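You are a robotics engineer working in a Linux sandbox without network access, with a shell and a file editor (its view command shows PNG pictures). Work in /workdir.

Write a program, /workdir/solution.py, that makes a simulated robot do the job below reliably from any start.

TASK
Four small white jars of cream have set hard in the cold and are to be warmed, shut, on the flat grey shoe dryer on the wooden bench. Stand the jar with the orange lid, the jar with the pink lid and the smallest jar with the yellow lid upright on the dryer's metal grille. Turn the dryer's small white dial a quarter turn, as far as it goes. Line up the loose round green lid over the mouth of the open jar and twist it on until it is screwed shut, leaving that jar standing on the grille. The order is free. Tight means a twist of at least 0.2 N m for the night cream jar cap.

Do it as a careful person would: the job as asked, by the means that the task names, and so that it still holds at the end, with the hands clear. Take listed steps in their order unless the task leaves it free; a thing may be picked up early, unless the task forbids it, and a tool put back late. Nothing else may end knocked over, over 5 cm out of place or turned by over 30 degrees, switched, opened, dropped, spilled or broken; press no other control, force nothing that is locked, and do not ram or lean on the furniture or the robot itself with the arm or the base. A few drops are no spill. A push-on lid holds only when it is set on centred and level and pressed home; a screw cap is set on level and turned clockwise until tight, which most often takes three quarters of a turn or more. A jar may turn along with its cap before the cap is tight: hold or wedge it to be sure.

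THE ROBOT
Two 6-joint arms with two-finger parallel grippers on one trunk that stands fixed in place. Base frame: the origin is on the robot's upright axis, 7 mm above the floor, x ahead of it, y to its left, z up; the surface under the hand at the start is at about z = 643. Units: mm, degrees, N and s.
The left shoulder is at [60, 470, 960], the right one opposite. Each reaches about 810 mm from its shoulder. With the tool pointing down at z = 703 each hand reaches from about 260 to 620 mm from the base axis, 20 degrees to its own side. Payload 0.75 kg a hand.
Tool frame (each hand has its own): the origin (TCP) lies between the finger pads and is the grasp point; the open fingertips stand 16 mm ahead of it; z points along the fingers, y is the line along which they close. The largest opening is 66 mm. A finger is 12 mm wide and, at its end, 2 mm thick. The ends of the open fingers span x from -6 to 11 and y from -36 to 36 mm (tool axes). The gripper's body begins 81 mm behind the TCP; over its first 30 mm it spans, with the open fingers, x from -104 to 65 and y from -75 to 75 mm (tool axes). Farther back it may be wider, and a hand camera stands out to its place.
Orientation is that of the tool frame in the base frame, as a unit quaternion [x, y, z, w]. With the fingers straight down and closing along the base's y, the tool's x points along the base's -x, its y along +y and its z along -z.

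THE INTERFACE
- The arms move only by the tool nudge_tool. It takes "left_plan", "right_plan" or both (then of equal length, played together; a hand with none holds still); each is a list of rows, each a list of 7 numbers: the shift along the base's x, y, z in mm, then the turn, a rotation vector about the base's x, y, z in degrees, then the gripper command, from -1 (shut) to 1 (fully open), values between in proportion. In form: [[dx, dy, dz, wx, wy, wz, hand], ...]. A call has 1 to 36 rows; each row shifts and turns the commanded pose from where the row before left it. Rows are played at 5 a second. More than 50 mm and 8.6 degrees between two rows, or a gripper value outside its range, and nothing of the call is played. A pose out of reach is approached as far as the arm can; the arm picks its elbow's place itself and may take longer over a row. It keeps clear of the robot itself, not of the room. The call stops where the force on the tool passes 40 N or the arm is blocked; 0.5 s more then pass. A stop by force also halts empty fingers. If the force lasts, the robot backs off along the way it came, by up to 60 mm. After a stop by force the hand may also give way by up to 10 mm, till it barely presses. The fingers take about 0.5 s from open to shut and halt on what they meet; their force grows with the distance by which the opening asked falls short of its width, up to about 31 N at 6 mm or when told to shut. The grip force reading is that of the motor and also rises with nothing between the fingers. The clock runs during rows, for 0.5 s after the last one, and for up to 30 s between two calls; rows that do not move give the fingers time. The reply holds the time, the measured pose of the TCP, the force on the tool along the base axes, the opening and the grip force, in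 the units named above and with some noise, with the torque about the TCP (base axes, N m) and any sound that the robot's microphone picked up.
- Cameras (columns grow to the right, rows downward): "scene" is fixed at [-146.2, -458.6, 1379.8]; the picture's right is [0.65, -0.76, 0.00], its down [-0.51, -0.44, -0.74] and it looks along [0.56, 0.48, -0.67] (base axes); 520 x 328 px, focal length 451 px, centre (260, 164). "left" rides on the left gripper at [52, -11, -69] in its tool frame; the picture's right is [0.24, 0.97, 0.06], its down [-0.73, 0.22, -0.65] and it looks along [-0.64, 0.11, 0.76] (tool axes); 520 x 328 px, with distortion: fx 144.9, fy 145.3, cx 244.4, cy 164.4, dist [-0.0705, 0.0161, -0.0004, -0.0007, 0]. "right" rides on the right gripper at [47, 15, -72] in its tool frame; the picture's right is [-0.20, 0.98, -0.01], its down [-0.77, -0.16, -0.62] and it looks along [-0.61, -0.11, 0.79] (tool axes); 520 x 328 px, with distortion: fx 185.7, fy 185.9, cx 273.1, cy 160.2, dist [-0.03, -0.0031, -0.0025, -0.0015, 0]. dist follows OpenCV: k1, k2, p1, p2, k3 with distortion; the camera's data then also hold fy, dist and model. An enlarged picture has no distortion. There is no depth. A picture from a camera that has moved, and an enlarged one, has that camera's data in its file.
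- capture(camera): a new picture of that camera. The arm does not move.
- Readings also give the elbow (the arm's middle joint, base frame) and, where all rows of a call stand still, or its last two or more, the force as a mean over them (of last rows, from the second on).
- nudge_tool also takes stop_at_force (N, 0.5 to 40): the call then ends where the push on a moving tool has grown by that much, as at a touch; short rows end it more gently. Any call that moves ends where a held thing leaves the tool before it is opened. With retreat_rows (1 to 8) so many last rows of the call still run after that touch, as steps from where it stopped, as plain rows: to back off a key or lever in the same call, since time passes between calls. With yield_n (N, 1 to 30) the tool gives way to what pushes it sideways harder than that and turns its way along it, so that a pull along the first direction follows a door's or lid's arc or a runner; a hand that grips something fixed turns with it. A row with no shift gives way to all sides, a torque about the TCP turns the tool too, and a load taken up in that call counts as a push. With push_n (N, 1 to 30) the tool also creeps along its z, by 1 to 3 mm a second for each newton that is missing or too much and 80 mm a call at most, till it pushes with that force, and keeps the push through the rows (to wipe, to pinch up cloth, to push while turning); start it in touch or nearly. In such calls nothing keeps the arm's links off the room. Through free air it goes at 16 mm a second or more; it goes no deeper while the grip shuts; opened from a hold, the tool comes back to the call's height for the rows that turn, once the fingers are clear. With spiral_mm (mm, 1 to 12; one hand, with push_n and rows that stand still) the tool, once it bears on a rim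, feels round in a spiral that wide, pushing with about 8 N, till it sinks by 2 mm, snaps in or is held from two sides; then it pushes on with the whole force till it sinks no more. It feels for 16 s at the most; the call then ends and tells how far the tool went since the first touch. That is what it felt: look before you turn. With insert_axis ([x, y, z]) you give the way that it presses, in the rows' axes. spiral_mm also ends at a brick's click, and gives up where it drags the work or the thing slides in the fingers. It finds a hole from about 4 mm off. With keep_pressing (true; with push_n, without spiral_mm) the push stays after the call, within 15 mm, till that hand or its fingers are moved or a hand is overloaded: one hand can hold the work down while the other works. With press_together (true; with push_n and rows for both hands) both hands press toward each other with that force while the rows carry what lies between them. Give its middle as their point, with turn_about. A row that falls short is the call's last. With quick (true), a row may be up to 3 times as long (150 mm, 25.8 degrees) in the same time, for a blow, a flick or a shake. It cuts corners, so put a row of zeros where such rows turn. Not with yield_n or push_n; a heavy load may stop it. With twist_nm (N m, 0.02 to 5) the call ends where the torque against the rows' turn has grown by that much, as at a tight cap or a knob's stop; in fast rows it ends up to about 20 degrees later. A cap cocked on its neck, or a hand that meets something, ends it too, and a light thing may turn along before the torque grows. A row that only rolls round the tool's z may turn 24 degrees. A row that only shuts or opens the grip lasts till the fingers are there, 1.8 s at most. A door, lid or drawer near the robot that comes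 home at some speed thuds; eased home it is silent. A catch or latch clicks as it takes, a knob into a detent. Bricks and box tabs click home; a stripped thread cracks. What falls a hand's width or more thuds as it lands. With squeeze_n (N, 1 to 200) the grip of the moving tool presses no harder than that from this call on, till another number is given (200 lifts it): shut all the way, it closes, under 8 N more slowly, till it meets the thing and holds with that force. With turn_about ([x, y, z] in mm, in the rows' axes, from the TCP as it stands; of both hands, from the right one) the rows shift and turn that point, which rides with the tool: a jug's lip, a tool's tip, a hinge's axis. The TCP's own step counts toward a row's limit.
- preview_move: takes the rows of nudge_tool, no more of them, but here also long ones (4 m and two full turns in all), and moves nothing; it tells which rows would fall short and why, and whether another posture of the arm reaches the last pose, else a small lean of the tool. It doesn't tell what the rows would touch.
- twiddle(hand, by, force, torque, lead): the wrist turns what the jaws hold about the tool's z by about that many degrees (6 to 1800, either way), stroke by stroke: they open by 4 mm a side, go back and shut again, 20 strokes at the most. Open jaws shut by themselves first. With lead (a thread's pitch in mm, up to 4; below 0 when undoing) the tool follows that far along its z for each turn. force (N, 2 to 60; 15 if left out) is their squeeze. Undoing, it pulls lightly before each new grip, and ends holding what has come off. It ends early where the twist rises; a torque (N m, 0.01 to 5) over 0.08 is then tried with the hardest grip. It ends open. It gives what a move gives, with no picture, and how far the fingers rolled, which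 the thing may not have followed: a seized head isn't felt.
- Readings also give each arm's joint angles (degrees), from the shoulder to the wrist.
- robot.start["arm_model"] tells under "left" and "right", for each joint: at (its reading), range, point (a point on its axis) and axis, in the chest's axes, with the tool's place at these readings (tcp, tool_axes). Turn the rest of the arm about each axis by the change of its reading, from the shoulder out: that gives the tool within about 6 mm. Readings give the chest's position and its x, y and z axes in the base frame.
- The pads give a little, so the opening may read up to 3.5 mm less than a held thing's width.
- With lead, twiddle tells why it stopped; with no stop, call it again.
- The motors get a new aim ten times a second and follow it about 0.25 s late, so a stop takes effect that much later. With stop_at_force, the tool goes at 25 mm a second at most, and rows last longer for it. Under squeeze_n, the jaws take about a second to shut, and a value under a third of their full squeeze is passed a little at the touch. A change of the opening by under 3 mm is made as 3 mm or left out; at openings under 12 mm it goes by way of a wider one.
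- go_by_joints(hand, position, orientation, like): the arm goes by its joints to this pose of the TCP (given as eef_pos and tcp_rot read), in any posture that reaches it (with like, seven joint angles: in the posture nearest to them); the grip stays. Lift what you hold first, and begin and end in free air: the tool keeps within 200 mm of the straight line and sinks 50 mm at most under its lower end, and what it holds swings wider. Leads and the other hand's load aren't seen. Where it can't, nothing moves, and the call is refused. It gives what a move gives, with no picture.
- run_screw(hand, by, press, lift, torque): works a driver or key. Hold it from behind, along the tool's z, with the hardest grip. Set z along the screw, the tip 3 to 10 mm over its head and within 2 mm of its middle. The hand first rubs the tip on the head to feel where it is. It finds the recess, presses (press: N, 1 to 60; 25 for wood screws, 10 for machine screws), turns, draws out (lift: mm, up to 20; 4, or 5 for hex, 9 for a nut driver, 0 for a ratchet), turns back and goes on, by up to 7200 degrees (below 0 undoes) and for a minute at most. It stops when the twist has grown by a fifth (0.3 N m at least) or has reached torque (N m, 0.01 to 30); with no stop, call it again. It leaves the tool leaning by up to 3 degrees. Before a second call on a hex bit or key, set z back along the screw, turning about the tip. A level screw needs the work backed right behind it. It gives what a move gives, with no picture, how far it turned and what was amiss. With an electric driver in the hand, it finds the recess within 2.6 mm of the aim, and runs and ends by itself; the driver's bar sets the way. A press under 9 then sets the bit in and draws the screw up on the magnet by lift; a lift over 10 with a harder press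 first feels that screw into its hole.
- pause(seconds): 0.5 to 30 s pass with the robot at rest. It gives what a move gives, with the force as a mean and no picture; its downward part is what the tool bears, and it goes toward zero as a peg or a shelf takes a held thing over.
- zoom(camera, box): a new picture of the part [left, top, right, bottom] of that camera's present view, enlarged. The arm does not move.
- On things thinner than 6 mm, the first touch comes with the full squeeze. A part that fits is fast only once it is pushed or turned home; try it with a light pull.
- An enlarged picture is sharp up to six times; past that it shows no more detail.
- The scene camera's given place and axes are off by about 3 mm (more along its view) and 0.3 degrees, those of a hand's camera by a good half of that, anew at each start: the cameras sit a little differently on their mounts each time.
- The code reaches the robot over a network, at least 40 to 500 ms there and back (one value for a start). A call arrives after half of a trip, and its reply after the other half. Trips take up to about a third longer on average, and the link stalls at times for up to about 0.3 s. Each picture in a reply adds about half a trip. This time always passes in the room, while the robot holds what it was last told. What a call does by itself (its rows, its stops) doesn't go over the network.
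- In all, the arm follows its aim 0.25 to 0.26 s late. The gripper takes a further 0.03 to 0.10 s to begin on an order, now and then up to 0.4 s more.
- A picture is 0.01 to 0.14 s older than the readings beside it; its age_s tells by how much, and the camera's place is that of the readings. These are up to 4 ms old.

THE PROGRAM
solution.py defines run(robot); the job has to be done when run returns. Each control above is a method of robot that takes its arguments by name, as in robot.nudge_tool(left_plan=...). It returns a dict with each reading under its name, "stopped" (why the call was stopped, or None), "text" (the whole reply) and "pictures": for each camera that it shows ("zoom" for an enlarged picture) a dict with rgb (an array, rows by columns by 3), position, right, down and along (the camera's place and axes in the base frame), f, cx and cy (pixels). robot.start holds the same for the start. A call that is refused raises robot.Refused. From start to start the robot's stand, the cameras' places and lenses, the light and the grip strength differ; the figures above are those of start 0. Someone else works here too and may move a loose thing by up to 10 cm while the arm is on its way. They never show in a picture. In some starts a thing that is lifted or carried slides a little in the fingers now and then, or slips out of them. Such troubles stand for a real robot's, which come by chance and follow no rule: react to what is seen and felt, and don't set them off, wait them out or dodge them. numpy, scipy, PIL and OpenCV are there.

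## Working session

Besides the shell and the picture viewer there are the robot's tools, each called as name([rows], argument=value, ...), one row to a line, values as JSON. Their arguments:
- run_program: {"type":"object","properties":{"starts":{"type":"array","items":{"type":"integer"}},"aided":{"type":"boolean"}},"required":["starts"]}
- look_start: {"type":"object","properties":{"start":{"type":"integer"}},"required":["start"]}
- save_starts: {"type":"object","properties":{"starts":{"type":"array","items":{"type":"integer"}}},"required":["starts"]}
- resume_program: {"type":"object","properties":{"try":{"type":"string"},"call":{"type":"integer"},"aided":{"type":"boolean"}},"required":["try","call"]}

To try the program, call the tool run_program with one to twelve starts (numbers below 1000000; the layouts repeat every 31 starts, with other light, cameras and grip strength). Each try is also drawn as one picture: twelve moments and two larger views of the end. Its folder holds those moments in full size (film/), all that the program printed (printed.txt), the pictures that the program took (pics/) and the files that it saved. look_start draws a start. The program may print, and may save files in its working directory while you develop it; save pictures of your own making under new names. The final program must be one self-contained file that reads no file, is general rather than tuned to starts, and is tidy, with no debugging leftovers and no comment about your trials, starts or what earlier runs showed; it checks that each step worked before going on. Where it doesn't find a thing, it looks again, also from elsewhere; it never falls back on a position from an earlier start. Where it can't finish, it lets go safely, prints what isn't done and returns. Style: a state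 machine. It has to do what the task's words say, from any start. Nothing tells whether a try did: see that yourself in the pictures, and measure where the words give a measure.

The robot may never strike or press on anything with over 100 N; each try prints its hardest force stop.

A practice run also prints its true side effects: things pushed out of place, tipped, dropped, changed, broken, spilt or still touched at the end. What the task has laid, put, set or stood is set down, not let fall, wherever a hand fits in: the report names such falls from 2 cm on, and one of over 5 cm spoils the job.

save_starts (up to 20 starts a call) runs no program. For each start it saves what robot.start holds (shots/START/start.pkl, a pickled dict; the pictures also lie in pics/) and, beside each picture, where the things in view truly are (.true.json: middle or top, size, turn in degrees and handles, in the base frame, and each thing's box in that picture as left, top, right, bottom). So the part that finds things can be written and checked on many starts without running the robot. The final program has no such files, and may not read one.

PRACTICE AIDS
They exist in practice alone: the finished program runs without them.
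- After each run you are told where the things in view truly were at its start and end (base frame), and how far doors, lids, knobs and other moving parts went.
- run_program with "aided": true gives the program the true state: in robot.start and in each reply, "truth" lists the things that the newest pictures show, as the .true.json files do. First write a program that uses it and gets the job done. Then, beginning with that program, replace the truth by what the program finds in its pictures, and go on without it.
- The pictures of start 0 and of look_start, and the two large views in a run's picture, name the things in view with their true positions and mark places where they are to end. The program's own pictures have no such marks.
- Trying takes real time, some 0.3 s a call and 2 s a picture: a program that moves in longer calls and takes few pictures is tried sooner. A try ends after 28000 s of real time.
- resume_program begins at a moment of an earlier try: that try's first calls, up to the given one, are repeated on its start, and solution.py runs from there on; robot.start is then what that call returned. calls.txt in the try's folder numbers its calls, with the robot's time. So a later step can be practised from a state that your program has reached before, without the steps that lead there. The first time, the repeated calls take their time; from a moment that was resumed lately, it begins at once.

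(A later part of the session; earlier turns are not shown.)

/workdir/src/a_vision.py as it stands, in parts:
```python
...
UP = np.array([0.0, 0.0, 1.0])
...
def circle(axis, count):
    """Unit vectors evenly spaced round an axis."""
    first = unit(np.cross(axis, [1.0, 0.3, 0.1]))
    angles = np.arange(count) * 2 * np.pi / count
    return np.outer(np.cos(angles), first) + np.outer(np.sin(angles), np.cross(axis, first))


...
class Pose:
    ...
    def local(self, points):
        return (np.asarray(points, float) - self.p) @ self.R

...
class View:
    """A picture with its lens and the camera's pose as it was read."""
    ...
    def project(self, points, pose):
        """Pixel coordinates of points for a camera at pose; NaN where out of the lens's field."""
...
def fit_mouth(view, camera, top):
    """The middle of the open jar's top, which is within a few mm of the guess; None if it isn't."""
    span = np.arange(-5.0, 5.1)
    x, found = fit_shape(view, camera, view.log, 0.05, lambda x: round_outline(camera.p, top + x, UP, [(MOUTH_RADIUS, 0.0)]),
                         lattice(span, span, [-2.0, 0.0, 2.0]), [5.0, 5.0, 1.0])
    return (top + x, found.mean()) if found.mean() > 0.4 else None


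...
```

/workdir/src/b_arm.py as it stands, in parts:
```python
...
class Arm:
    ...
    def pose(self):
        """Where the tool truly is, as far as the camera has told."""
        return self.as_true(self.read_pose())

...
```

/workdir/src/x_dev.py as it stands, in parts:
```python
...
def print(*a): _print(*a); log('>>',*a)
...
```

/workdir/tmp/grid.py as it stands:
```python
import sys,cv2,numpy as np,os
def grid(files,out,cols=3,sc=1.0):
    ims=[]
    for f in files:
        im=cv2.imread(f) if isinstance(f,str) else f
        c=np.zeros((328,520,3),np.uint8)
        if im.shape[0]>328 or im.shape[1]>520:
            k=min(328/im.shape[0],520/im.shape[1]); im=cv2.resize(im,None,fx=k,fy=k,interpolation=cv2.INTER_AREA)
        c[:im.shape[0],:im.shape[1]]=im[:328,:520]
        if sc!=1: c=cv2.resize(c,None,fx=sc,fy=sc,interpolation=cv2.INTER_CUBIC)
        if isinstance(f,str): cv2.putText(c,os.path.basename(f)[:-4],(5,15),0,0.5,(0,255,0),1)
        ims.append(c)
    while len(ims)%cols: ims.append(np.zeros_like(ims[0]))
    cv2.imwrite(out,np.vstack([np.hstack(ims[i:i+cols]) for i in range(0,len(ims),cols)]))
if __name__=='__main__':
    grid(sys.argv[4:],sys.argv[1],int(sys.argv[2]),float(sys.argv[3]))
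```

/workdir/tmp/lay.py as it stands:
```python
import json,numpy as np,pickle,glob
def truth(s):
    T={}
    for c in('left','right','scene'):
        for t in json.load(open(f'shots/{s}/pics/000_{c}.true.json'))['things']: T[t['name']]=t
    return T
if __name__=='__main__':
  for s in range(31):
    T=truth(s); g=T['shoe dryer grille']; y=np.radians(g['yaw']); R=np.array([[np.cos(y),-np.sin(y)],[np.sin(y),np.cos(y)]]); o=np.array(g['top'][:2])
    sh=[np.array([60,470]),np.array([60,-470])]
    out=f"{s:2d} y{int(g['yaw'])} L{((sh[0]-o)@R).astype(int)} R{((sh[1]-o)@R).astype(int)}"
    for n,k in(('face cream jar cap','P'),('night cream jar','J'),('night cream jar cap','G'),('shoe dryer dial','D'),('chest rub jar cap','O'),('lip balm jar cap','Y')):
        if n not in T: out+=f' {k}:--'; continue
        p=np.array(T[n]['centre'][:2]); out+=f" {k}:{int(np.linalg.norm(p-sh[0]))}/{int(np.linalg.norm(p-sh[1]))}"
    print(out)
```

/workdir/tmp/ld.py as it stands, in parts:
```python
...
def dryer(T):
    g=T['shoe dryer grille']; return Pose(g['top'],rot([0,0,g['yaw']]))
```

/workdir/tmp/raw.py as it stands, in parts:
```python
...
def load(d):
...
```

```bash
cd /workdir && sed -n 1,330p src/c_job.py
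```

```text
# ----------------------------------------------------------------------------------- job

Load = namedtuple("Load", "thing top axis origin")
Hold = namedtuple("Hold", "arm tilt anchor cost")
HAND = hand_points()
LEANS = (0, 8, 16, 20, 24, 28, 32, 36, 42, -10, -20, -30)
MOST_TRIES = 5
SCREW_STRETCH = 555.0  # from the shoulder to the wrist
LID_INSIDE = 26.0
ON_THREAD = 61.2  # height of the green lid's top where its thread begins
TIGHT = 0.2

SHUT_STEP = "screw the green lid on tight"
DIAL_STEP = "turn the dial as far as it goes"
JAR_STEPS = {f"stand {jar.name} on the grille": jar for jar in (ORANGE, YELLOW, PINK)}
STEPS = [SHUT_STEP, *JAR_STEPS, DIAL_STEP]


class State(Enum):
    SURVEY = auto()
    CHOOSE = auto()
    FIND_LID = auto()
    BRING_NEAR = auto()
    TAKE_LID = auto()
    SET_LID = auto()
    SCREW = auto()
    TIGHTEN = auto()
    UNSCREW = auto()
    PUT_BACK = auto()
    TAKE_JAR = auto()
    STAND_JAR = auto()
    TURN_DIAL = auto()
    INSPECT = auto()
    RECOVER = auto()
    FINISH = auto()
    END = auto()


def stance(point, anchor, yaw, tilt=DOWN):
    """The pose of the hand that has its anchor (in the tool's frame) at the point."""
    R = rot([0, 0, yaw]) @ tilt
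    return Pose(point - R @ anchor, R)


def backed_off(pose, distance):
    return pose.moved(-distance * pose.R[:, 2])


def yaw_of(pose):
    return heading(pose.R[:, 1]) - 90.0


def apart(a, b):
    return float(np.linalg.norm((a - b)[:2]))


class Job:
    """The state machine. Each state is a method that returns the next state."""

    def __init__(self, robot):
        self.robot = robot
        readings = dict(robot.start)
        self.arms = [Arm(robot, name, readings) for name in ("left", "right")]
        self.scene_lens = View(readings["pictures"]["scene"])
        self.dryer = None
        self.arm = None
        self.load = None
        self.places = {}
        self.home = None
        self.step = None
        self.done = set()
        self.tries = Counter()

    def run(self):
        state = State.SURVEY
        while state is not State.END:
            try:
                state = getattr(self, state.name.lower())()
            except (Setback, self.robot.Refused) as trouble:
                print(f"{state.name}: {trouble}")
                self.tries[state] += 1
                state = self.after_setback(state)

    def after_setback(self, state):
        if state is State.FINISH:
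            return State.END
        if state is State.SURVEY or state is State.RECOVER and self.load is not None:
            return state if self.tries[state] < MOST_TRIES else State.FINISH
        return State.CHOOSE if state is State.RECOVER else State.RECOVER

    # ------------------------------------------------------------------------ planning

    def cans(self, skip=None):
        """The things that stand about, as (top, radius)."""
        known = {DIAL_STEP: (self.dryer.apply(DIAL_TOP), DIAL_RADIUS)}
        known.update({thing: (top, thing.radius) for thing, top in self.places.items()})
        return [can for key, can in known.items() if key != skip]

    def shape(self):
        """Points on the working hand and on what it holds."""
        if self.load is None:
            return HAND
        thing, top, axis, _ = self.load
        return np.vstack([HAND, can_points(top, axis, thing.radius, thing.height)])

    def plan(self, holds, spots, skip=None, roll=0.0, lead=45.0):
        """The arm and pose that best bring a hold's anchor to a spot, clear of the room.

        Spots are (point, cost). Roll is the wanted yaw against the arm's heading, lead the way of approach.
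        """
        options = []
        for hold, (spot, cost), turn in itertools.product(holds, spots, np.arange(-150.0, 151.0, 10.0)):
            pose = stance(spot, hold.anchor, hold.arm.azimuth(spot) + turn, hold.tilt)
            options.append((hold.cost + cost + 0.05 * abs(turn - roll) + hold.arm.strain(pose), hold.arm, pose))
        least, best = math.inf, None
        for cost, arm, pose in sorted(options, key=lambda option: option[0]):
            if cost >= least:
                break
            ends = [pose, backed_off(pose, lead)]
            gap = clearances(ends, HAND, self.dryer, self.cans(skip)).min()
            cost += 2.5 * max(18.0 - gap, 0.0) if gap > 0.0 else math.inf
            if cost < least:
                cost += max(arm.cramp(end) for end in ends)
            if cost < least:
                least, best = cost, (arm, pose)
        if best is None:
            raise Setback("there is no clear way to bring a hand there")
        return best

    def plan_over(self, arms, spots, anchors, leans=LEANS, goals=(), **options):
        """Like plan, for an empty hand that leans as little as lets it reach one of the goals afterwards.

        The earlier anchors are preferred.
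        """
        holds = []
        for arm, lean, (rank, anchor) in itertools.product(arms, leans, enumerate(anchors)):
            tilt = rot([0, -lean, 0]) @ DOWN
            onward = min((0.5 * cost + arm.strain(stance(goal + UP * 100.0, anchor, arm.azimuth(goal), tilt))
                          for goal, cost in goals), default=0.0)
            holds.append(Hold(arm, tilt, anchor, 0.5 * abs(lean) + 4.0 * (arm is not self.arm) + 25.0 * rank + onward))
        return self.plan(holds, spots, **options)

    def free_spots(self, near, pull, skip=None):
        """Places on the grille with room round them; pull is the cost of each mm away from near."""
        spots = self.dryer.apply(lattice(np.arange(-100.0, 101.0, 20.0), SLAT_V[1:-2] + 10.0, [0.0]))
        room = np.min([np.linalg.norm((spots - top)[:, :2], axis=1) - radius for top, radius in self.cans(skip)], 0)
        return [(spot, pull * apart(spot, near) + 0.1 * max(apart(spot, self.dryer.p) - 70.0, 0.0) + 0.5 * max(70.0 - gap, 0.0))
                for spot, gap in zip(spots, room) if gap > 45.0]

    def upright(self):
        """The hand's tilt at which its load is upright, and the load's foot in the tool's frame."""
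        thing, top, axis, _ = self.load
        return rot(swing(DOWN @ axis, UP)) @ DOWN, top - axis * thing.height

    # -------------------------------------------------------------------------- moving

    def travel(self, goal):
        """Bring the working hand to a pose, over everything in its way but no higher than needed."""
        arm, start, shape = self.arm, self.arm.pose(), self.shape()
        ways = []
        for height in np.arange(min(start.p[2], goal.p[2]), 1050.0, 10.0):
            high = [pose.moved(UP * max(height - pose.p[2], 0.0)) for pose in (start, goal)]
            first, last = arm.chain.inverse(arm.as_read(high[0]), arm.joints()), arm.posture(high[1])
            if first is not None and last is not None:
                ways.append((clearances(arm.arc(first, last)[1], shape, self.dryer, self.cans()).min(), high, last))
                if ways[-1][0] > 20.0:
                    break
        gap, high, last = max(ways, key=lambda way: way[0], default=(0.0, None, None))
        if gap < 5.0:
            raise Setback("there is no clear way across")
        if high[0].p[2] > start.p[2]:
            arm.glide(high[0], step=15.0)
            arm.settle(high[0], 5.0)
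        arm.sweep(last)
        arm.settle(high[1], 4.0)
        if high[1].p[2] > goal.p[2]:
            arm.glide(goal, step=15.0)
        arm.settle(goal, 2.0)

    def park(self, arm, nth=0):
        """Draw an arm back to where it hides least of the bench from the scene camera."""
        eye = self.scene_lens.pose.p
        sights = self.dryer.apply(lattice([-200, -100, 0, 100, 200, 300], [-120, 0, 100], [0])) - eye
        sights /= np.linalg.norm(sights, axis=1, keepdims=True)
        inward = -np.sign(arm.chain.shoulder[1])
        options = []
        for azimuth in inward * np.array([-25.0, 0.0, 30.0, 60.0, 90.0]):
            pose = stance(arm.chain.shoulder + rot([0, 0, azimuth]) @ [230.0, 0.0, 30.0], np.zeros(3), azimuth)
            joints = arm.chain.links(arm.posture(pose))[0]
            corners = np.vstack([joints[[1, 2, 4]], pose.p]) - eye
            body = np.vstack([np.linspace(a, b, 8) for a, b in zip(corners, corners[1:])])
            misses = np.linalg.norm(np.cross(body[:, None], sights), axis=-1).min(0)
            options.append(((130.0 - misses).clip(0).sum() + 0.1 * abs(azimuth), pose))
        self.arm = arm
        self.travel(sorted(options, key=lambda option: option[0])[nth][1])
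        self.arm = None

    def use(self, arm):
        """Make this the working arm, with the other one out of its way."""
        if self.arm not in (None, arm):
            self.park(self.arm)
        self.arm = arm
        if arm.cast is None:
            self.calibrate()

    def grip(self, thing, arms, **options):
        """Close the fingers round the top of a thing."""
        grasp = self.hover(thing, arms, (10.5,) if thing is LID else (19.0, 10.0), **options)
        self.arm.glide(grasp, step=6.0)
        self.arm.settle(grasp, 1.5, tries=3)
        if not -6.5 < self.arm.set_opening(0.0, squeeze_n=200) - 2 * thing.radius < 2.0:
            raise Setback(f"the fingers have not got {thing.name}")

    def lift(self, thing):
        """Take up the gripped thing as the load."""
        hand, top = self.arm.pose(), self.places.pop(thing)
        self.load = Load(thing, hand.local(top) * [1, 0, 1], UP @ hand.R, top - UP * thing.height)
        self.arm.glide(hand.moved(UP * 20.0), step=8.0)
        self.check_load()

    def carry(self, thing, arms, spots):
        """Take a thing and stand it on one of the spots."""
        self.grip(thing, arms, goals=spots)
        self.lift(thing)
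        self.stand(spots)

    def stand(self, spots):
        """Set the load down, upright, on one of the spots, and see that it stands there."""
        arm, thing = self.arm, self.load.thing
        tilt, foot = self.upright()
        pose = self.plan([Hold(arm, tilt, foot, 0.0)], [(spot + UP * 10.0, cost) for spot, cost in spots], lead=25.0)[1]
        spot, yaw = pose.apply(foot) - UP * 10.0, heading((pose.R @ tilt.T)[:, 0])
        self.travel(pose.moved(UP * 15.0))
        self.register()
        self.check_load()
        tilt, foot = self.upright()
        arm.settle(stance(spot + UP * 8.0, foot, yaw, tilt), 1.5)
        arm.lower(12.0, 30.0)
        top = arm.pose().apply(self.load.top)
        self.let_go()
        top = self.measure(thing, top, 14.0)
        if top is None:
            raise Setback(f"{thing.name} is not seen where it was set down")
        self.places[thing] = top

    def let_go(self):
        self.load = None
        self.arm.set_opening(FULL_OPENING)
        self.arm.glide(backed_off(self.arm.pose(), 45.0), step=12.0)

    # ------------------------------------------------------------------------- looking

    def read_scene(self):
        """Note where the scene camera shows the dryer and the things whose places are not known."""
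        lens = self.scene_lens
        px = lens.project(self.dryer.apply(lattice([-260, 380], [-190, 170], [BENCH, 60])), lens.pose)
        view = zoom_on(self.robot, "scene", px, lens)
        prior = np.array([30.0, 30.0, 30.0, 0.1, 0.1, 10.0])
        fit = view and search_grille(view, self.dryer.inv() @ view.pose, np.zeros(3), prior, 0.0, 90.0)
        if not fit:
            return False
        camera = fit[0].moved([0.0, -SLAT_PITCH * miscount(view, fit[0]), 0.0])
        seen = view.pose @ camera.inv()
        if all(arm.cast is None for arm in self.arms):
            self.dryer = Pose(seen.p, rot([0, 0, heading(seen.R[:, 0])]))
        self.note_things(view, self.dryer @ camera, colour_cast(view, camera))
        return True

    def standing_places(self, thing):
        """Where the top of the thing can be, and how unlikely each place is."""
        places = lattice(np.arange(-300.0, 421.0, 3.0), np.arange(-240.0, 201.0, 3.0), [0.0])
        on_dryer = (np.abs(places[:, 0] - 35.0) < 185.0) & (np.abs(places[:, 1]) < 160.0)
        places[:, 2] = np.where(on_dryer, 0.0, BENCH) + thing.height
        possible = ~on_dryer | (places[:, 0] < 150.0 - 0.8 * thing.radius)
        doubt = 0.25 * (on_dryer == (thing in JAR_STEPS.values()))
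        return self.dryer.apply(places[possible]), doubt[possible]

    def note_things(self, view, camera, cast):
        """Note the rough places of the missing things that a view shows."""
        sightings = []
        for thing in self.missing():
            finder = spot_mouth if thing is OPEN_JAR else spot_lid
            top, score = finder(view, camera, cast, thing, *self.standing_places(thing))
            sightings.append((score - 0.15 * (thing is SHUT_JAR), top, thing))
        for score, top, thing in sorted(sightings, key=lambda sighting: -sighting[0]):
            if score > 0.3 and thing in self.missing() and all(apart(top, other) > 35.0 for other in self.places.values()):
                self.places[thing] = top

    def missing(self):
        """The things that may be about but are neither held nor known to be somewhere."""
        known = {*self.places, self.load and self.load.thing}
        if SHUT_JAR in known:
            known |= {LID, OPEN_JAR}
        if known & {LID, OPEN_JAR}:
            known.add(SHUT_JAR)
        return [thing for thing in (*JAR_STEPS.values(), LID, OPEN_JAR, SHUT_JAR) if thing not in known]

    def search(self, thing):
        """Look for a thing as long as it is missing: with the scene camera, then from over the bench."""
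        if thing in self.missing():
            self.read_scene()
        lookouts = [(300, -70, BENCH), (-200, -70, BENCH), (0, -60, 0), (320, 60, BENCH), (-200, 70, BENCH), (0, 70, 0)]
        for lookout in self.dryer.apply(lookouts):
            if thing not in self.missing():
                break
            try:
                arm, pose = self.plan_over([self.arm] if self.load else self.arms, [(lookout, 0.0)],
                                           [(-40.0, 0.0, 190.0)], lead=0.0)
            except Setback:
                continue
            self.use(arm)
            self.travel(pose)
            self.note_things(arm.capture(), arm.camera(), arm.cast)

    def find(self, thing):
        """The rough place of a thing's top."""
        self.search(thing)
        if thing not in self.places:
            raise Setback(f"{thing.name} is not to be seen")
        return self.places[thing]

    def calibrate(self):
        """Learn how the working hand's camera sits and where the hand truly is, over the grille."""
        arm = self.arm
        spots = [(self.dryer.apply([u, v, 0.0]), 0.1 * math.hypot(u, v + 20)) for u in (-60, 0, 60) for v in (-70, -20)]
        for roll in (0.0, 50.0, -50.0, 100.0):
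            self.travel(self.plan_over([arm], spots, [(-42.0, 0.0, 110.0)], roll=roll, lead=0.0)[1])
            view = arm.zoom(arm.pose().apply(lattice([-14, 20], [-48, 48], [-8, 22])))
```

```bash
cd /workdir && sed -n 331,640p src/c_job.py; cat src/x_dev.py
```

```text
            mount = view and fit_mount(view, arm.read_pose().inv() @ view.pose, float(arm.read("width")))
            if not mount:
                continue
            arm.mount, view, hand = mount, arm.capture(), self.dryer.inv() @ arm.pose()
            fit = search_grille(view, hand @ mount, hand.p, np.array([20.0] * 3 + [4.0] * 3), 8.0, 40.0)
            if fit and fit[1] > 80 and fit[2] > 4:
                arm.cast = colour_cast(view, fit[0])
                cameras = [self.dryer @ fit[0].moved([0.0, SLAT_PITCH * slats, 0.0]) for slats in range(-2, 3)]
                arm.correct(max(cameras, key=lambda camera: self.agreement(view, camera)) @ mount.inv())
                return
        raise Setback("the hand's camera does not make out the fingers and the grille")

    def agreement(self, view, camera):
        """How well a pose of the hand's camera agrees with its readings and with the lids in its view."""
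        scores = [spot_lid(view, camera, self.arm.cast, thing, cube(top, 3.0), 0.0)[1]
                  for thing, top in self.places.items() if thing is not OPEN_JAR]
        hand = camera @ self.arm.mount.inv()
        return sum(score for score in scores if score > 0.3) - (apart(hand.p, self.arm.read_pose().p) / 22.0) ** 2

    def register(self):
        """Bring the hand's true pose up to date, if it is over the grille."""
        arm, hand = self.arm, self.dryer.inv() @ self.arm.pose()
        if abs(hand.p[0]) > 230.0:
            return
        view, prior = arm.capture(), np.array([2.0] * 3 + [0.5] * 3)
        guess = hand @ arm.mount
        for rough in (lambda: guess, lambda: place_slats(view, coarse_grille(view, guess, hand.p, 4.0), 8.0)):
            fit = fit_grille(view, rough(), hand.p, prior)
            seen = fit and fit[1] > 50 and fit[0] @ arm.mount.inv()
            if seen and np.linalg.norm(seen.p - hand.p) < 8.0:
                arm.correct(self.dryer @ seen)
                return

    def measure(self, thing, top, reach):
        """The exact top of an upright thing that is within reach of the given one; None if it isn't."""
        arm = self.arm
        view = arm.zoom(top + lattice(*[[-thing.radius - reach, thing.radius + reach]] * 2, [-20.0, 5.0]))
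        if view is None:
            return None
        span = np.arange(-reach, reach + 0.1, 2.0)
        finder, fitter = (spot_mouth, fit_mouth) if thing is OPEN_JAR else (spot_lid, fit_lid)
        rough, score = finder(view, arm.camera(), arm.cast, thing, top + lattice(span, span, [0.0]), 0.0)
        fit = fitter(view, arm.camera(), thing, rough, UP, 4.5, 2.0) if score > 0.2 else None
        return fit[0] if fit and abs(fit[0][2] - top[2]) < 9.0 else None

    def hover(self, thing, arms, depths, **options):
        """Line the open hand up just short of a thing. Returns the pose with the fingertips at one of the depths."""
        spare = UP * max(10.0 - thing.height + depths[0], 0.0)
        for _ in range(4):
            top = self.find(thing)
            anchors = [FINGERTIP - UP * depth for depth in depths]
            arm, pose = self.plan_over(arms, [(top + spare, 0.0)], anchors, skip=thing, **options)
            self.use(arm)
            pose = pose.moved(-spare)
            depth = FINGERTIP[2] - pose.local(top)[2]
            self.travel(backed_off(pose, 62.0))
            self.register()
            seen = self.measure(thing, top, 30.0)
            if seen is not None and apart(seen, top) < 8.0:
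                arm.settle(backed_off(pose.moved(seen - top), depth + 12.0), 1.5)
                seen = self.measure(thing, seen, 8.0)
                if seen is not None:
                    self.places[thing], pose = seen, pose.moved(seen - top)
                    arm.settle(backed_off(pose, depth + 6.0))
                    return pose
            if seen is not None:
                self.places[thing] = seen
            else:
                del self.places[thing]
                arm.glide(backed_off(pose, 110.0))
                self.note_things(arm.capture(), arm.camera(), arm.cast)
        raise Setback(f"{thing.name} is not where it seemed to be")

    def check_load(self):
        """Make sure that the load is still in the fingers, and see how it sits there."""
        arm, hand, (thing, top, axis, origin) = self.arm, self.arm.pose(), self.load
        if arm.read("width") < 2 * thing.radius - 12.0:
            self.load = None
            raise Setback(f"{thing.name} has slipped out")
        if thing is OPEN_JAR:
            return
        view = arm.zoom(hand.apply(cube(top, thing.radius + 10.0)))
        fit = view and fit_lid(view, arm.camera(), thing, hand.apply(top), hand.R @ axis, 9.0, 10.0)
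        if fit:
            tilted = np.linalg.norm(swing(axis, fit[1] @ hand.R)) > 3.0
            self.load = Load(thing, hand.local(fit[0]), fit[1] @ hand.R if tilted else axis, origin)

    def on_grille(self, thing):
        u, v, z = self.dryer.local(self.places[thing])
        return abs(u) < 140.0 - thing.radius and abs(v) < 150.0 - thing.radius and abs(z - thing.height) < 6.0

    def lid_height(self):
        return self.dryer.local(self.places[SHUT_JAR])[2]

    # -------------------------------------------------------------------------- states

    def survey(self):
        view = View(self.robot.capture(camera="scene")["pictures"]["scene"])
        self.dryer = spot_dryer(view) or Pose([600.0, 0.0, GRILLE_HEIGHT], rot([0, 0, -90.0]))
        for arm in self.arms:
            self.park(arm, self.tries[State.SURVEY])
        if not self.read_scene():
            raise Setback("the dryer is not to be seen")
        return State.CHOOSE

    def choose(self):
        open_steps = [step for step in STEPS if step not in self.done and self.tries[step] < MOST_TRIES]
        if not open_steps:
            return State.INSPECT
        self.step = open_steps[0]
        self.tries[self.step] += 1
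        return {SHUT_STEP: State.FIND_LID, DIAL_STEP: State.TURN_DIAL}.get(self.step, State.TAKE_JAR)

    def find_lid(self):
        """See whether the green lid lies loose or already sits on its jar."""
        self.search(LID)
        return State.TIGHTEN if SHUT_JAR in self.places else State.BRING_NEAR

    def bring_near(self):
        """Move the open jar and its lid, if need be, to where one hand can stand upright over both."""
        lid = self.find(LID)
        arm = min(self.arms, key=lambda arm: apart(arm.chain.shoulder, lid))
        self.use(arm)

        def too_far(point):
            return arm.stretch(stance(np.r_[point[:2], self.dryer.p[2] + 70.0], np.zeros(3), 0.0)) - SCREW_STRETCH

        for thing in (OPEN_JAR, LID):
            top = self.find(thing)
            if too_far(top) > 0.0 or not self.on_grille(thing):
                spots = [(spot, cost + 2.0 * max(too_far(spot) + 20.0, 0.0)) for spot, cost in self.free_spots(top, 0.3, thing)]
                self.grip(thing, self.arms, goals=spots)
                if thing is OPEN_JAR and self.home is None:
                    self.home = self.places[thing]
                self.lift(thing)
                self.stand(spots)
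        self.use(arm)
        return State.TAKE_LID

    def take_lid(self):
        self.grip(LID, [self.arm], leans=(0,))
        self.lift(LID)
        return State.SET_LID

    def set_lid(self):
        """Hook the slanted lid behind the jar's neck, which centres the jar in it, and level it."""
        arm = self.arm
        mouth = self.find(OPEN_JAR)
        yaw = arm.azimuth(mouth) + 90.0
        side = rot([0, 0, yaw])[:, 1]

        def hooked(slant, out, up):
            tilt, foot = self.upright()
            level = stance(mouth, foot, yaw, tilt)
            return level.moved(out * side + up * UP, slant * np.cross(UP, side), mouth + LID_INSIDE * side)

        R = hooked(10.0, 0.0, 0.0).R
        self.travel(Pose(mouth - R @ [25.0, -72.0, 70.0], R))
        self.register()
        mouth = self.measure(OPEN_JAR, self.places.pop(OPEN_JAR), 30.0)
        if mouth is None:
            raise Setback("the open jar is not where it was")
        self.places[OPEN_JAR] = mouth
        self.check_load()
        arm.glide(hooked(22.0, 8.0, 18.0))
        arm.settle(hooked(22.0, 8.0, 6.0), 1.5)
        self.register()
        arm.settle(hooked(22.0, 8.0, -6.0), 1.2)
        for waypoint in ((22.0, -5.0, -6.0), (15.0, -6.0, -5.5), (8.0, -7.0, -5.0), (3.0, -8.0, -4.5), (0.0, -8.0, -4.5)):
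            arm.glide(hooked(*waypoint), step=2.0, turn_step=2.0)
        for force in (5.0, 10.0):
            arm.bear(force)
        self.register()
        self.check_load()
        if self.dryer.local(arm.pose().apply(self.load.top))[2] > ON_THREAD + 2.3:
            raise Setback("the lid has not gone over the neck")
        return State.SCREW

    def turn_lid(self, turn):
        """Roll the gripped lid clockwise, bearing on it lightly so that the jar stays."""
        arm, start = self.arm, self.arm.pose()
        for _ in range(8):
            arm.bear(12.0 if start.p[2] - arm.pose().p[2] < 6.0 else 6.0, turn / 8)
        arm.bear(0.0)

    def screw(self):
        del self.places[OPEN_JAR]
        self.places[SHUT_JAR], self.load = self.arm.pose().apply(self.load.top), None
        self.turn_lid(240.0)
        self.let_go()
        return State.TIGHTEN

    def tighten(self):
        """Hold the jar down with the fingertips on its lid, and twist until the jar itself slips round."""
        pose = self.hover(SHUT_JAR, self.arms, (0.0,), leans=(0,), roll=150.0)
        if self.lid_height() > ON_THREAD + 2.0:
            return State.UNSCREW
        arm, twists = self.arm, []
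        arm.set_opening(46.0)
        arm.settle(pose.moved(UP * 2.0), 1.2)
        arm.bear(10.0)
        posture = arm.joints()
        for force in (20.0, 30.0):
            arm.bear(force, hold=posture)
        while len(twists) < 12 or len(twists) < 20 and np.median(twists[-7:]) < TIGHT + 0.07:
            arm.bear(32.0, 15.0, posture)
            twists.append(arm.twist())
        for force in (0.0, -5.0):
            arm.bear(force)
        self.places[SHUT_JAR] = arm.pose().apply(FINGERTIP)
        arm.glide(arm.pose().moved(UP * 12.0), step=6.0)
        self.let_go()
        self.register()
        self.places[SHUT_JAR] = self.measure(SHUT_JAR, self.places.pop(SHUT_JAR), 14.0)
        twist = float(np.median(twists[-7:]))
        print(f"the lid took a twist of {twist:.2f} N m")
        if twist < TIGHT + 0.05:
            raise Setback("the lid is not surely tight")
        return State.PUT_BACK

    def unscrew(self):
        """Take a lid that sits too high off the jar again."""
        top = self.places[LID] = self.places.pop(SHUT_JAR)
        self.grip(LID, [self.arm], leans=(0,), roll=-120.0)
        self.turn_lid(-210.0)
        self.lift(LID)
        self.places[OPEN_JAR] = np.r_[top[:2], self.dryer.p[2] + OPEN_JAR.height]
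        return State.SET_LID

    def put_back(self):
        """Return the shut jar to where it was taken from, and see that it is on the grille."""
        top = self.places[SHUT_JAR]
        home = top if self.home is None else self.home
        if apart(top, home) > 35.0 or not self.on_grille(SHUT_JAR):
            self.carry(SHUT_JAR, self.arms, self.free_spots(home, 2.0, SHUT_JAR))
        self.done.add(self.step)
        return State.CHOOSE

    def take_jar(self):
        jar = JAR_STEPS[self.step]
        self.grip(jar, self.arms, goals=self.free_spots(self.find(jar), 0.05, jar))
        self.lift(jar)
        return State.STAND_JAR

    def stand_jar(self):
        jar = self.load.thing
        self.stand(self.free_spots(self.load.origin, 0.05))
        if not self.on_grille(jar):
            raise Setback(f"{jar.name} does not stand on the grille")
        self.done.add(self.step)
        return State.CHOOSE

    def turn_dial(self):
        top = self.dryer.apply(DIAL_TOP)
        anchor = FINGERTIP - 11.0 * UP
        arm, pose = self.plan_over(self.arms, [(top, 0.0)], [anchor], leans=(0,), skip=DIAL_STEP, roll=60.0)
        self.use(arm)
        self.travel(backed_off(pose, 45.0))
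        self.register()
        top, angle = self.read_dial(top)
        pose = stance(top, anchor, yaw_of(pose))
        arm.settle(backed_off(pose, 18.0))
        arm.settle(pose, 1.2, tries=4)
        width = arm.set_opening(0.0, squeeze_n=14)
        if abs(width - 2 * DIAL_RADIUS) > 6.0:
            raise Setback("the fingers have not got the dial")
        top = arm.pose().apply(anchor)
        turns = np.arange(3.0, 90.0 - angle + 16.0, 3.0)
        arm.follow(arm.line([stance(top, anchor, yaw_of(pose) - turn) for turn in turns]), twist_nm=0.2)
        self.let_go()
        self.travel(backed_off(pose, 45.0))
        angle = self.read_dial(top)[1]
        print(f"the dial stands at {angle:.0f} degrees")
        if angle < 84.0:
            raise Setback("the dial has not gone all the way")
        self.done.add(self.step)
        return State.CHOOSE

    def inspect(self):
        return State.FINISH

    def recover(self):
        """Empty the hand: what it holds goes back to where it was taken from, or onto the grille."""
        if self.load is not None:
            self.check_load()
            origin = self.load.origin
            self.stand([(origin, 20.0 * self.tries[State.RECOVER] - 30.0), *self.free_spots(origin, 0.05)])
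        elif self.arm is not None:
            self.let_go()
        return State.CHOOSE

    def finish(self):
        for step in STEPS:
            if step not in self.done:
                print(f"Not done: {step}")
        if self.load is not None:
            self.arm.lower(8.0, 200.0)
            self.let_go()
        if self.arm is not None:
            self.park(self.arm)
        return State.END


def run(robot):
    Job(robot).run()


import pickle, time, os
np.set_printoptions(precision=1,suppress=True,linewidth=250)
LOG=open('log.txt','w'); DATA=[]; JOB=None
_print=print
def log(*a): _print(*a,file=LOG,flush=True)
def print(*a): _print(*a); log('>>',*a)
NAMES={PINK:'face cream jar cap',ORANGE:'chest rub jar cap',YELLOW:'lip balm jar cap',LID:'night cream jar cap',SHUT_JAR:'night cream jar cap',OPEN_JAR:'night cream jar'}
TRUTH={}; STATE=[State.SURVEY]
def upd(r):
    for t in r.get('truth') or []: TRUTH[t['name']]=t
def true_dryer():
    g=TRUTH['shoe dryer grille']; return Pose(g['top'],rot([0,0,g['yaw']]))
def true_top(thing):
    t=TRUTH.get(NAMES[thing])
    if t is None or 'shoe dryer grille' not in TRUTH: return None
    return JOB.dryer.apply(true_dryer().local(np.array(t['centre'])+UP*(27 if thing is OPEN_JAR else 6.25)))
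def err(thing,p):
    t=true_top(thing)
    return None if t is None or p is None else (p-t)@JOB.dryer.R
def short(thing): return thing.name.split()[-2]+('J' if thing is SHUT_JAR else '')
class Proxy:
    def __init__(s,r): s.r=r; s.start=r.start; s.Refused=r.Refused; s.n=0; s.t=0; upd(r.start)
    def __getattr__(s,k):
        def f(**a):
            out=getattr(s.r,k)(**a); s.n+=1; s.t=out.get('t',s.t); upd(out)
            if out.get('stopped'): log('   STOP call',s.n,out['stopped'][:150])
            return out
        return f
def hook(cls,name,after):
    old=getattr(cls,name) if cls else globals()[name]
    def f(*a,**k):
        r=old(*a,**k); after(r,*a,**k); return r
    setattr(cls,name,f) if cls else globals().__setitem__(name,f)
def rel():
    j,c=TRUTH.get('night cream jar'),TRUTH.get('night cream jar cap')
    if not(j and c): return ''
    D=true_dryer(); return f"jar {D.local(j['centre']).round()[:2]} cap {D.local(c['centre']).round()} t{c['tilt']} rel {int((j['yaw']-c['yaw'])%360)}"
for st in State:
    if hasattr(Job,st.name.lower()) and st is not State.CHOOSE:
        def mk(st,old):
            def f(self):
                STATE[0]=st; snapshot(self,st); log('==',st.name,'call',self.robot.n,'t',self.robot.t,'cpu',round(time.process_time())); return old(self)
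            return f
        setattr(Job,st.name.lower(),mk(st,getattr(Job,st.name.lower())))
hook(Job,'measure',lambda r,s,th,top,reach: log('  measure',short(th),None if r is None else s.dryer.local(r),'err',err(th,r)))
hook(Job,'note_things',lambda r,s,*a: log('  noted',*[f'{short(t)}{s.dryer.local(p).round()[:2]}e{None if err(t,p) is None else int(np.linalg.norm(err(t,p)))}' for t,p in s.places.items()]))
hook(Job,'plan',lambda r,s,*a,**k: log('  plan',r[0].name,s.dryer.local(r[1].p).round(),'lean',round(math.degrees(math.acos(-r[1].R[2,2].clip(-1,1)))),'q',r[0].posture(r[1]).round(),'gap',clearances([r[1]],HAND,s.dryer,s.cans(k.get('skip')))[0].round()))
hook(Job,'check_load',lambda r,s: log('  load',s.load.top,s.load.axis*57,'w',s.arm.read('width'),'err',err(s.load.thing,s.arm.pose().apply(s.load.top))))
hook(Arm,'bear',lambda r,s,f,turn=0,hold=None: log('  bear',round(f),JOB.dryer.local(s.pose().apply(FINGERTIP)).round(),'F',s.read('force').round(),'tw %.2f'%s.twist(),'' if hold is None else (s.joints()-hold)[[0,3,4]],rel()))
hook(None,'fit_lid',lambda r,v,c,th,*a: keep('held' if a[3]>5 else 'lid',v,c,th.name,JOB.dryer.local(a[0]),a[1]@JOB.dryer.R,JOB.arm.cast,r and JOB.dryer.local(r[0])) or (r is None or r[2]<.65) and log('   fit_lid weak',short(th),r and r[2]))
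hook(Arm,'glide',lambda r,s,t,**k: STATE[0] is State.SET_LID and k.get('step')==2 and log('  hook miss',s.pose().p-t.p,'F',s.read('force').round(),rel()))
hook(Arm,'set_opening',lambda r,s,o,**k: o==0 and log('  shut',r,'grip',s.read('grip_force')))
_correct=Arm.correct
def correct(s,pose):
    p=s.pose(); log('  correct',pose.p-p.p,rotvec(pose.R@p.R.T)); _correct(s,pose)
Arm.correct=correct
def keep(tag,view,camera,*more):
    D=JOB.dryer.inv(); c=D@camera
    DATA.append(dict(tag=tag,pic=dict(rgb=view.rgb,position=c.p,right=c.R[:,0],down=c.R[:,1],along=c.R[:,2],f=view.f[0],fy=view.f[1],cx=view.centre[0],cy=view.centre[1],dist=view.dist),more=more,truth=dict(TRUTH)))
if 'spot_mouth' not in globals():
    def spot_mouth(view,camera,cast,thing,tops,doubt):
        keep('spot',view,camera,cast); return true_top(thing),1.0
    def fit_mouth(view,camera,thing,top,*a): return true_top(thing),UP,1.0
if not hasattr(Job,'read_dial'):
    def read_dial(s,top):
        v=s.arm.zoom(cube(top,32.)); keep('dial',v,s.arm.camera()); d=TRUTH['shoe dryer dial']
        log('  dial',d['now'],'tw',s.arm.twist()); return s.dryer.apply(DIAL_TOP),d['now']
    Job.read_dial=read_dial
hook(Job,'agreement',lambda r,s,v,c: (keep('calib',v,c,r,s.dryer.local(s.arm.read_pose().p)),log('  agree %.2f'%r,(c@s.arm.mount.inv()).p-s.arm.read_pose().p)) if r>-1.5 else 0)
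RAW=[]
hook(Arm,'play',lambda r,s,*a,**k: r or RAW.append((s.name,STATE[0].name,s.aim.p,s.aim.R,s.joints(),s.read('force'),s.read('moment'))))
SNAP={'raw':RAW}; RESUME=None
def snapshot(j,st):
    P=lambda p: p and (p.p,p.R)
    SNAP[j.robot.n,st.name]=pickle.dumps(dict(dryer=P(j.dryer),arm=j.arm and j.arm.name,load=j.load and (j.load.thing.name,*j.load[1:]),places={t.name:p for t,p in j.places.items()},
      plain={k:v for k,v in vars(j).items() if k not in('robot','arms','scene_lens','dryer','arm','load','places','tries')},tries={k:v for k,v in j.tries.items() if isinstance(k,str)},
      arms=[dict(aim=P(a.aim),mount=P(a.mount),**{k:getattr(a,k) for k in('lag','trim','opening','shift_error','turn_error','cast')}) for a in j.arms]))
def restore(robot):
    global JOB
    d,key=RESUME; S=pickle.load(open(f'/workdir/runs/{d}/snap.pkl','rb')); z=pickle.loads(S[key]); TRUTH.update({**S['truth0'],**TRUTH})
    robot.start={**S['start'],**{k:v for k,v in robot.start.items() if k!='pictures'}}; robot.n=key[0]; j=JOB=Job(robot); T={t.name:t for t in NAMES}
    vars(j).update(z['plain']); j.tries.update(z['tries']); j.dryer=Pose(*z['dryer']); j.arm={a.name:a for a in j.arms}.get(z['arm'])
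    j.load=z['load'] and Load(T[z['load'][0]],*z['load'][1:]); j.places={T[n]:p for n,p in z['places'].items()}
    for a,v in zip(j.arms,z['arms']): vars(a).update(v); a.aim=Pose(*v['aim']); a.mount=Pose(*v['mount'])
    j.survey=lambda: State[key[1]]
def run(robot):
    global JOB
    if RESUME: restore(Proxy(robot))
    else: JOB=Job(Proxy(robot))
    SNAP['start']=dict(JOB.robot.start); SNAP['truth0']=dict(TRUTH)
    try: JOB.run()
    finally:
        log('end call',JOB.robot.n,'t',JOB.robot.t,'cpu',round(time.process_time()),rel()); pickle.dump(DATA,open('data.pkl','wb')); pickle.dump(SNAP,open('snap.pkl','wb'))
```

```bash
cd /workdir && cat tmp/t7.py; cat tmp/ld.py; cat tmp/x1.py | head -80; ls; ls runs 2>/dev/null | tail -30
```

```text
from ld import *
rng=np.random.default_rng(0)
for f in sorted(glob.glob('runs/02[01]*/data.pkl')+glob.glob('runs/019*2/data.pkl')):
    out=f[5:16]
    for e in pickle.load(open(f,'rb')):
        v=View(e['pic']); T=e['truth']
        if e['tag']=='spot' and len(out)<330:
            t=dryer(T).local(np.array(T['night cream jar']['centre'])+UP*27)
            far=np.linalg.norm(v.pose.p-t)>400
            tops=lattice(np.arange(-150,130,3.),np.arange(-160,160,3.),[54.]) if far else t+rng.uniform(-1,1,3)*[1,1,0]+lattice(*[np.arange(-30,31,2.)]*2,[0])
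            s=spot_mouth(v,v.pose,e['more'][0],tops); b=tops[s.argmax()]; o=s[np.linalg.norm(tops-t,axis=1)>15].max()
            r=None if far else fit_mouth(v,v.pose,b)
            out+=' | %.2f/%.2f d%.0f'%(s.max(),o,np.linalg.norm(b-t))+('' if far else ' None' if r is None else ' %s %.2f'%(r[0]-t,r[1]))
        if e['tag']=='dial':
            r=fit_dial(v,v.pose,DIAL_TOP+rng.uniform(-8,8,3)*[1,1,0])
            out+='\n     dial '+str(r and (r[0]-DIAL_TOP,round(90-heading(r[1]),1),round(90-heading(r[4]),1),round(float(r[2]),2),round(r[3],3)))+str(T['shoe dryer dial']['now'])
    print(out)
import sys,json,cv2,pickle,glob,numpy as np
sys.path.insert(0,'/workdir/src'); sys.path.insert(0,'/workdir/tmp')
from a_vision import *
from lay import truth
from grid import grid
np.set_printoptions(precision=1,suppress=True,linewidth=170)
def pic(path):
    j=json.load(open(path+'.json')); j['rgb']=cv2.imread(path+'.png')[...,::-1].copy(); return View(j)
def dryer(T):
    g=T['shoe dryer grille']; return Pose(g['top'],rot([0,0,g['yaw']]))
def tighten(self):
  for roll0 in (150.,60.,-30.):
    pose = self.hover(SHUT_JAR, self.arms, (0.0,), leans=(0,), roll=roll0)
    arm=self.arm
    pose=pose.moved(true_top(SHUT_JAR)-self.places[SHUT_JAR])
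    arm.set_opening(46.)
    self.register()
    arm.settle(pose.moved(UP * 2.0), 0.6)
    def show():
        hand=self.dryer.inv()@arm.pose(); F,M=arm.read('force')@arm.read_pose().R,arm.read('moment')@arm.read_pose().R
        fit=fit_grille(arm.capture(),hand@arm.mount,hand.p,np.array([4.]*3+[2.]*3)); seen=fit[0]@arm.mount.inv()
        log('      true tilt',(swing(-UP,seen.R[:,2])@seen.R)[:2],'read',(swing(-UP,hand.R[:,2])@hand.R)[:2],'lid in tool',seen.local(self.dryer.local(true_top(SHUT_JAR))),'F',F.round(),'M %.2f %.2f'%tuple(M[:2]))
    show()
    arm.bear(10.0); show()
    posture = arm.joints()
    for force in (20.0, 30.0,32.):
        arm.bear(force, hold=posture); show()
    for i in range(6):
        arm.bear(32.,12.,posture); show()
    for force in (0.0, -5.0): arm.bear(force)
    self.places[SHUT_JAR] = arm.pose().apply(FINGERTIP)
    arm.glide(arm.pose().moved(UP * 12.0), step=6.0)
    self.let_go()
  return State.END
Job.tighten=tighten
__pycache__
pics
runs
shots
solution.py
src
start0
tmp
006_start8
007_start5
007_start8
008_start5
009_start5
010_start5
011_start5
012_start5
013_start5
014_start5
015_start0
016_start0
017_start2
018_start2
019_start0
019_start2
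020_start0
020_start10
020_start5
020_start6
021_start10
021_start13
021_start18
021_start20
021_start36
022_start20
023_start20
024_start20
025_start20
026_start20
```

View /workdir/start0/pics/000_scene.png

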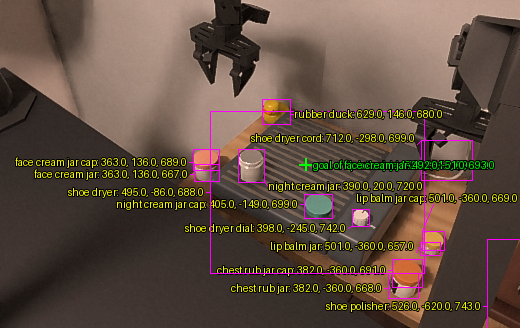

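```bash
cd /workdir && python3 tmp/t7.py | cut -c1-330; cat tmp/show2.py; cat tmp/mk.sh; cat tmp/rs.sh
```

```text
019_start2/ | 0.81/0.41 d3 | 0.73/0.31 d5 [ 3.2 -1.3  0.9] 0.67
     dial (array([-1.2, -0.5, -0.9]), -0.1, 6.5, 0.69, 0.053)0.0
     dial (array([-1.6, -0.2, -0.7]), 88.9, 90.5, 0.62, 0.044)90.0
020_start0/ | 0.73/0.47 d2 | 0.61/0.27 d1 [ 0.5 -1.1  1. ] 0.81 | 0.54/0.20 d3 [ 0.3 -0.9  0.6] 0.76 | 0.53/0.26 d4 [ 0.6 -1.6  0.5] 0.74 | 0.56/0.25 d4 [ 1.8 -1.3  0.7] 0.72
     dial (array([-1. , -0.3, -0.6]), 0.0, 6.5, 0.54, 0.054)0.0
     dial (array([-1.3, -0.2, -0.5]), 88.0, 89.7, 0.53, 0.046)88.9
020_start10 | 0.73/0.42 d3 | 0.70/0.33 d4 [ 1.3 -2.4  0.8] 0.79 | 0.64/0.30 d5 [ 1.  -2.1  0.6] 0.74 | 0.66/0.33 d3 [ 2.  -1.9  0.7] 0.72 | 0.72/0.34 d4 [ 2.2 -3.1  1.1] 0.76 | 0.62/0.38 d3 [ 1.9 -3.   0.3] 0.78 | 0.63/0.27 d5 [ 1.9 -2.9  1.2] 0.75 | 0.67/0.31 d3 [ 1.4 -2.6  1.1] 0.72 | 0.67/0.32 d6 [ 2.1 -3.7  0.2] 0.75 | 0.60/
     dial (array([-1. , -0.1, -0.9]), -0.6, 4.3, 0.75, 0.045)0.0
     dial (array([-0.9, -1.5, -0.8]), 90.2, 91.9, 0.78, 0.038)90.0
020_start5/ | 0.78/0.43 d2 | 0.41/0.26 d3 [-0.1 -1.1  0.5] 0.58
     dial (array([-0.6,  0.3, -0.6]), -0.1, 3.3, 0.64, 0.046)0.0
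     dial (array([-1.2, -0.5, -1. ]), 89.8, 94.6, 0.67, 0.04)90.0
020_start6/ | 0.80/0.39 d2 | 0.86/0.28 d3 [ 1.3 -0.8  0.3] 0.82
     dial (array([-0.9, -0.1, -0.8]), -0.2, 6.3, 0.67, 0.043)0.0
     dial (array([-0.6, -0.5, -0.9]), 88.4, 90.4, 0.51, 0.034)89.2
021_start10 | 0.73/0.42 d3 | 0.70/0.34 d4 [ 1.5 -2.7  0.5] 0.78 | 0.66/0.32 d2 [ 0.6 -1.6  1.2] 0.72 | 0.75/0.36 d2 [ 1.1 -1.7  0.6] 0.79 | 0.47/0.34 d4 [ 1.3 -1.2  0.3] 0.85 | 0.45/0.35 d4 [ 1.7 -1.1  0.4] 0.82 | 0.74/0.36 d3 [ 1.2 -1.9  1. ] 0.81 | 0.61/0.32 d2 [ 1.1 -1.   0.3] 0.82 | 0.67/0.32 d1 [ 1.2 -1.4  0.4] 0.78 | 0.45/
     dial (array([-5.7, -3.4, -0.3]), 62.0, -22.2, 0.39, 0.076)0.0
     dial (array([-2.2,  3. , -0.4]), 108.4, 36.6, 0.42, 0.054)90.0
021_start13 | 0.89/0.40 d3 | 0.68/0.43 d3 [ 2.1 -1.8  1.1] 0.76
     dial (array([-0.6,  0.2, -0.5]), 0.1, 1.6, 0.57, 0.047)0.0
     dial (array([-0.4, -0.4, -0.4]), 89.7, 95.3, 0.56, 0.044)90.0
021_start18 | 0.65/0.49 d5 | 0.57/0.15 d4 [ 2.3 -1.8  1.3] 0.69
     dial (array([-0.7, -0.1, -0.8]), -0.3, 5.6, 0.61, 0.048)0.0
     dial (array([-1.3,  0.6, -0.8]), 89.2, 91.3, 0.6, 0.039)90.0
021_start20 | 0.83/0.40 d3 | 0.55/0.21 d2 [ 0.9 -0.9  0.2] 0.56
     dial (array([-1.4,  0.2, -1.3]), 0.8, 2.7, 0.75, 0.048)0.0
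     dial (array([-1.8, -0.1, -1.2]), 89.9, 92.3, 0.76, 0.035)90.0
021_start36 | 0.76/0.38 d2 | 0.77/0.40 d2 [ 0.1 -1.4  1. ] 0.83
     dial (array([-0.9,  0.2, -0.9]), -0.0, 1.5, 0.62, 0.038)0.0
     dial (array([-0.8,  0.4, -1.1]), 89.8, 93.8, 0.64, 0.036)90.0
import sys,pickle,cv2,glob,numpy as np
sys.path.insert(0,'tmp')
tag=sys.argv[1]; ims=[]
for d in sys.argv[2:]:
    for e in pickle.load(open(d+'/data.pkl','rb')):
        if e['tag']==tag: ims.append(cv2.resize(e['pic']['rgb'][...,::-1],(260,164),interpolation=cv2.INTER_AREA))
print(len(ims)); ims=ims[:24]; ims+=[ims[0]*0]*(-len(ims)%6)
cv2.imwrite('tmp/g.png',np.vstack([np.hstack(ims[i:i+6]) for i in range(0,len(ims),6)]))
#!/bin/bash
cd /workdir; cat src/a_vision.py src/b_arm.py src/c_job.py > solution.py
[ "$1" != final ] && cat src/x_dev.py $1 >> solution.py
python3 -m py_compile solution.py
#!/bin/bash
cd /workdir; echo "RESUME=('$1',($2,'$3'))" > tmp/r.py; [ -n "$4" ] && echo "$4" >> tmp/r.py; bash tmp/mk.sh tmp/r.py
```

```bash
cd /workdir && cat > tmp/t8.py <<'E'
from ld import *
ims=[]
for f in sorted(glob.glob('runs/02[01]*/data.pkl')+glob.glob('runs/019*2/data.pkl')):
    n=0
    for e in pickle.load(open(f,'rb')):
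        v=View(e['pic']); T=e['truth']
        if e['tag']=='spot':
            t=dryer(T).local(np.array(T['night cream jar']['centre'])+UP*27)
            if np.linalg.norm(v.pose.p-t)>400: continue
            if n>0: continue
            n+=1
            r=fit_mouth(v,v.pose,t)
            c=v.project(t,v.pose); k=v.f[0]/v.pose.local(t)[2]
            s=300/(70*k); M=np.array([[s,0,170-s*c[0]],[0,s,150-s*c[1]]])
            im=cv2.warpAffine(np.ascontiguousarray(v.rgb[...,::-1]),M+[[0,0,s/2-.5],[0,0,s/2-.5]],(340,320),flags=cv2.INTER_CUBIC)
            for top,col in((t,(0,255,0)),(r[0],(0,0,255))):
                for p in v.project(top+22.7*circle(UP,24),v.pose)*s+M[:,2]:
                    if np.isfinite(p).all(): cv2.circle(im,tuple(int(x) for x in p),1,col,-1)
            ims.append(im); print(f[5:16],(v.pose.p-t).round(),k.round(1))
ims=ims[:8]
cv2.imwrite('tmp/g.png',np.vstack([np.hstack(ims[i:i+4]) for i in (0,4)]))
E
python3 tmp/t8.py
```

```text
019_start2/ [ 98. -49. 124.] 2.2
020_start0/ [ 51. -64. 113.] 2.6
020_start10 [ 35. -77. 106.] 2.2
020_start5/ [-14. -78. 131.] 3.2
020_start6/ [108. -38. 127.] 2.2
021_start10 [ 36. -78. 107.] 2.2
021_start13 [  7. -91. 127.] 2.6
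021_start18 [107. -25. 123.] 1.9
021_start20 [ 90. -67. 127.] 2.0
021_start36 [ -7. -89. 129.] 2.7
```

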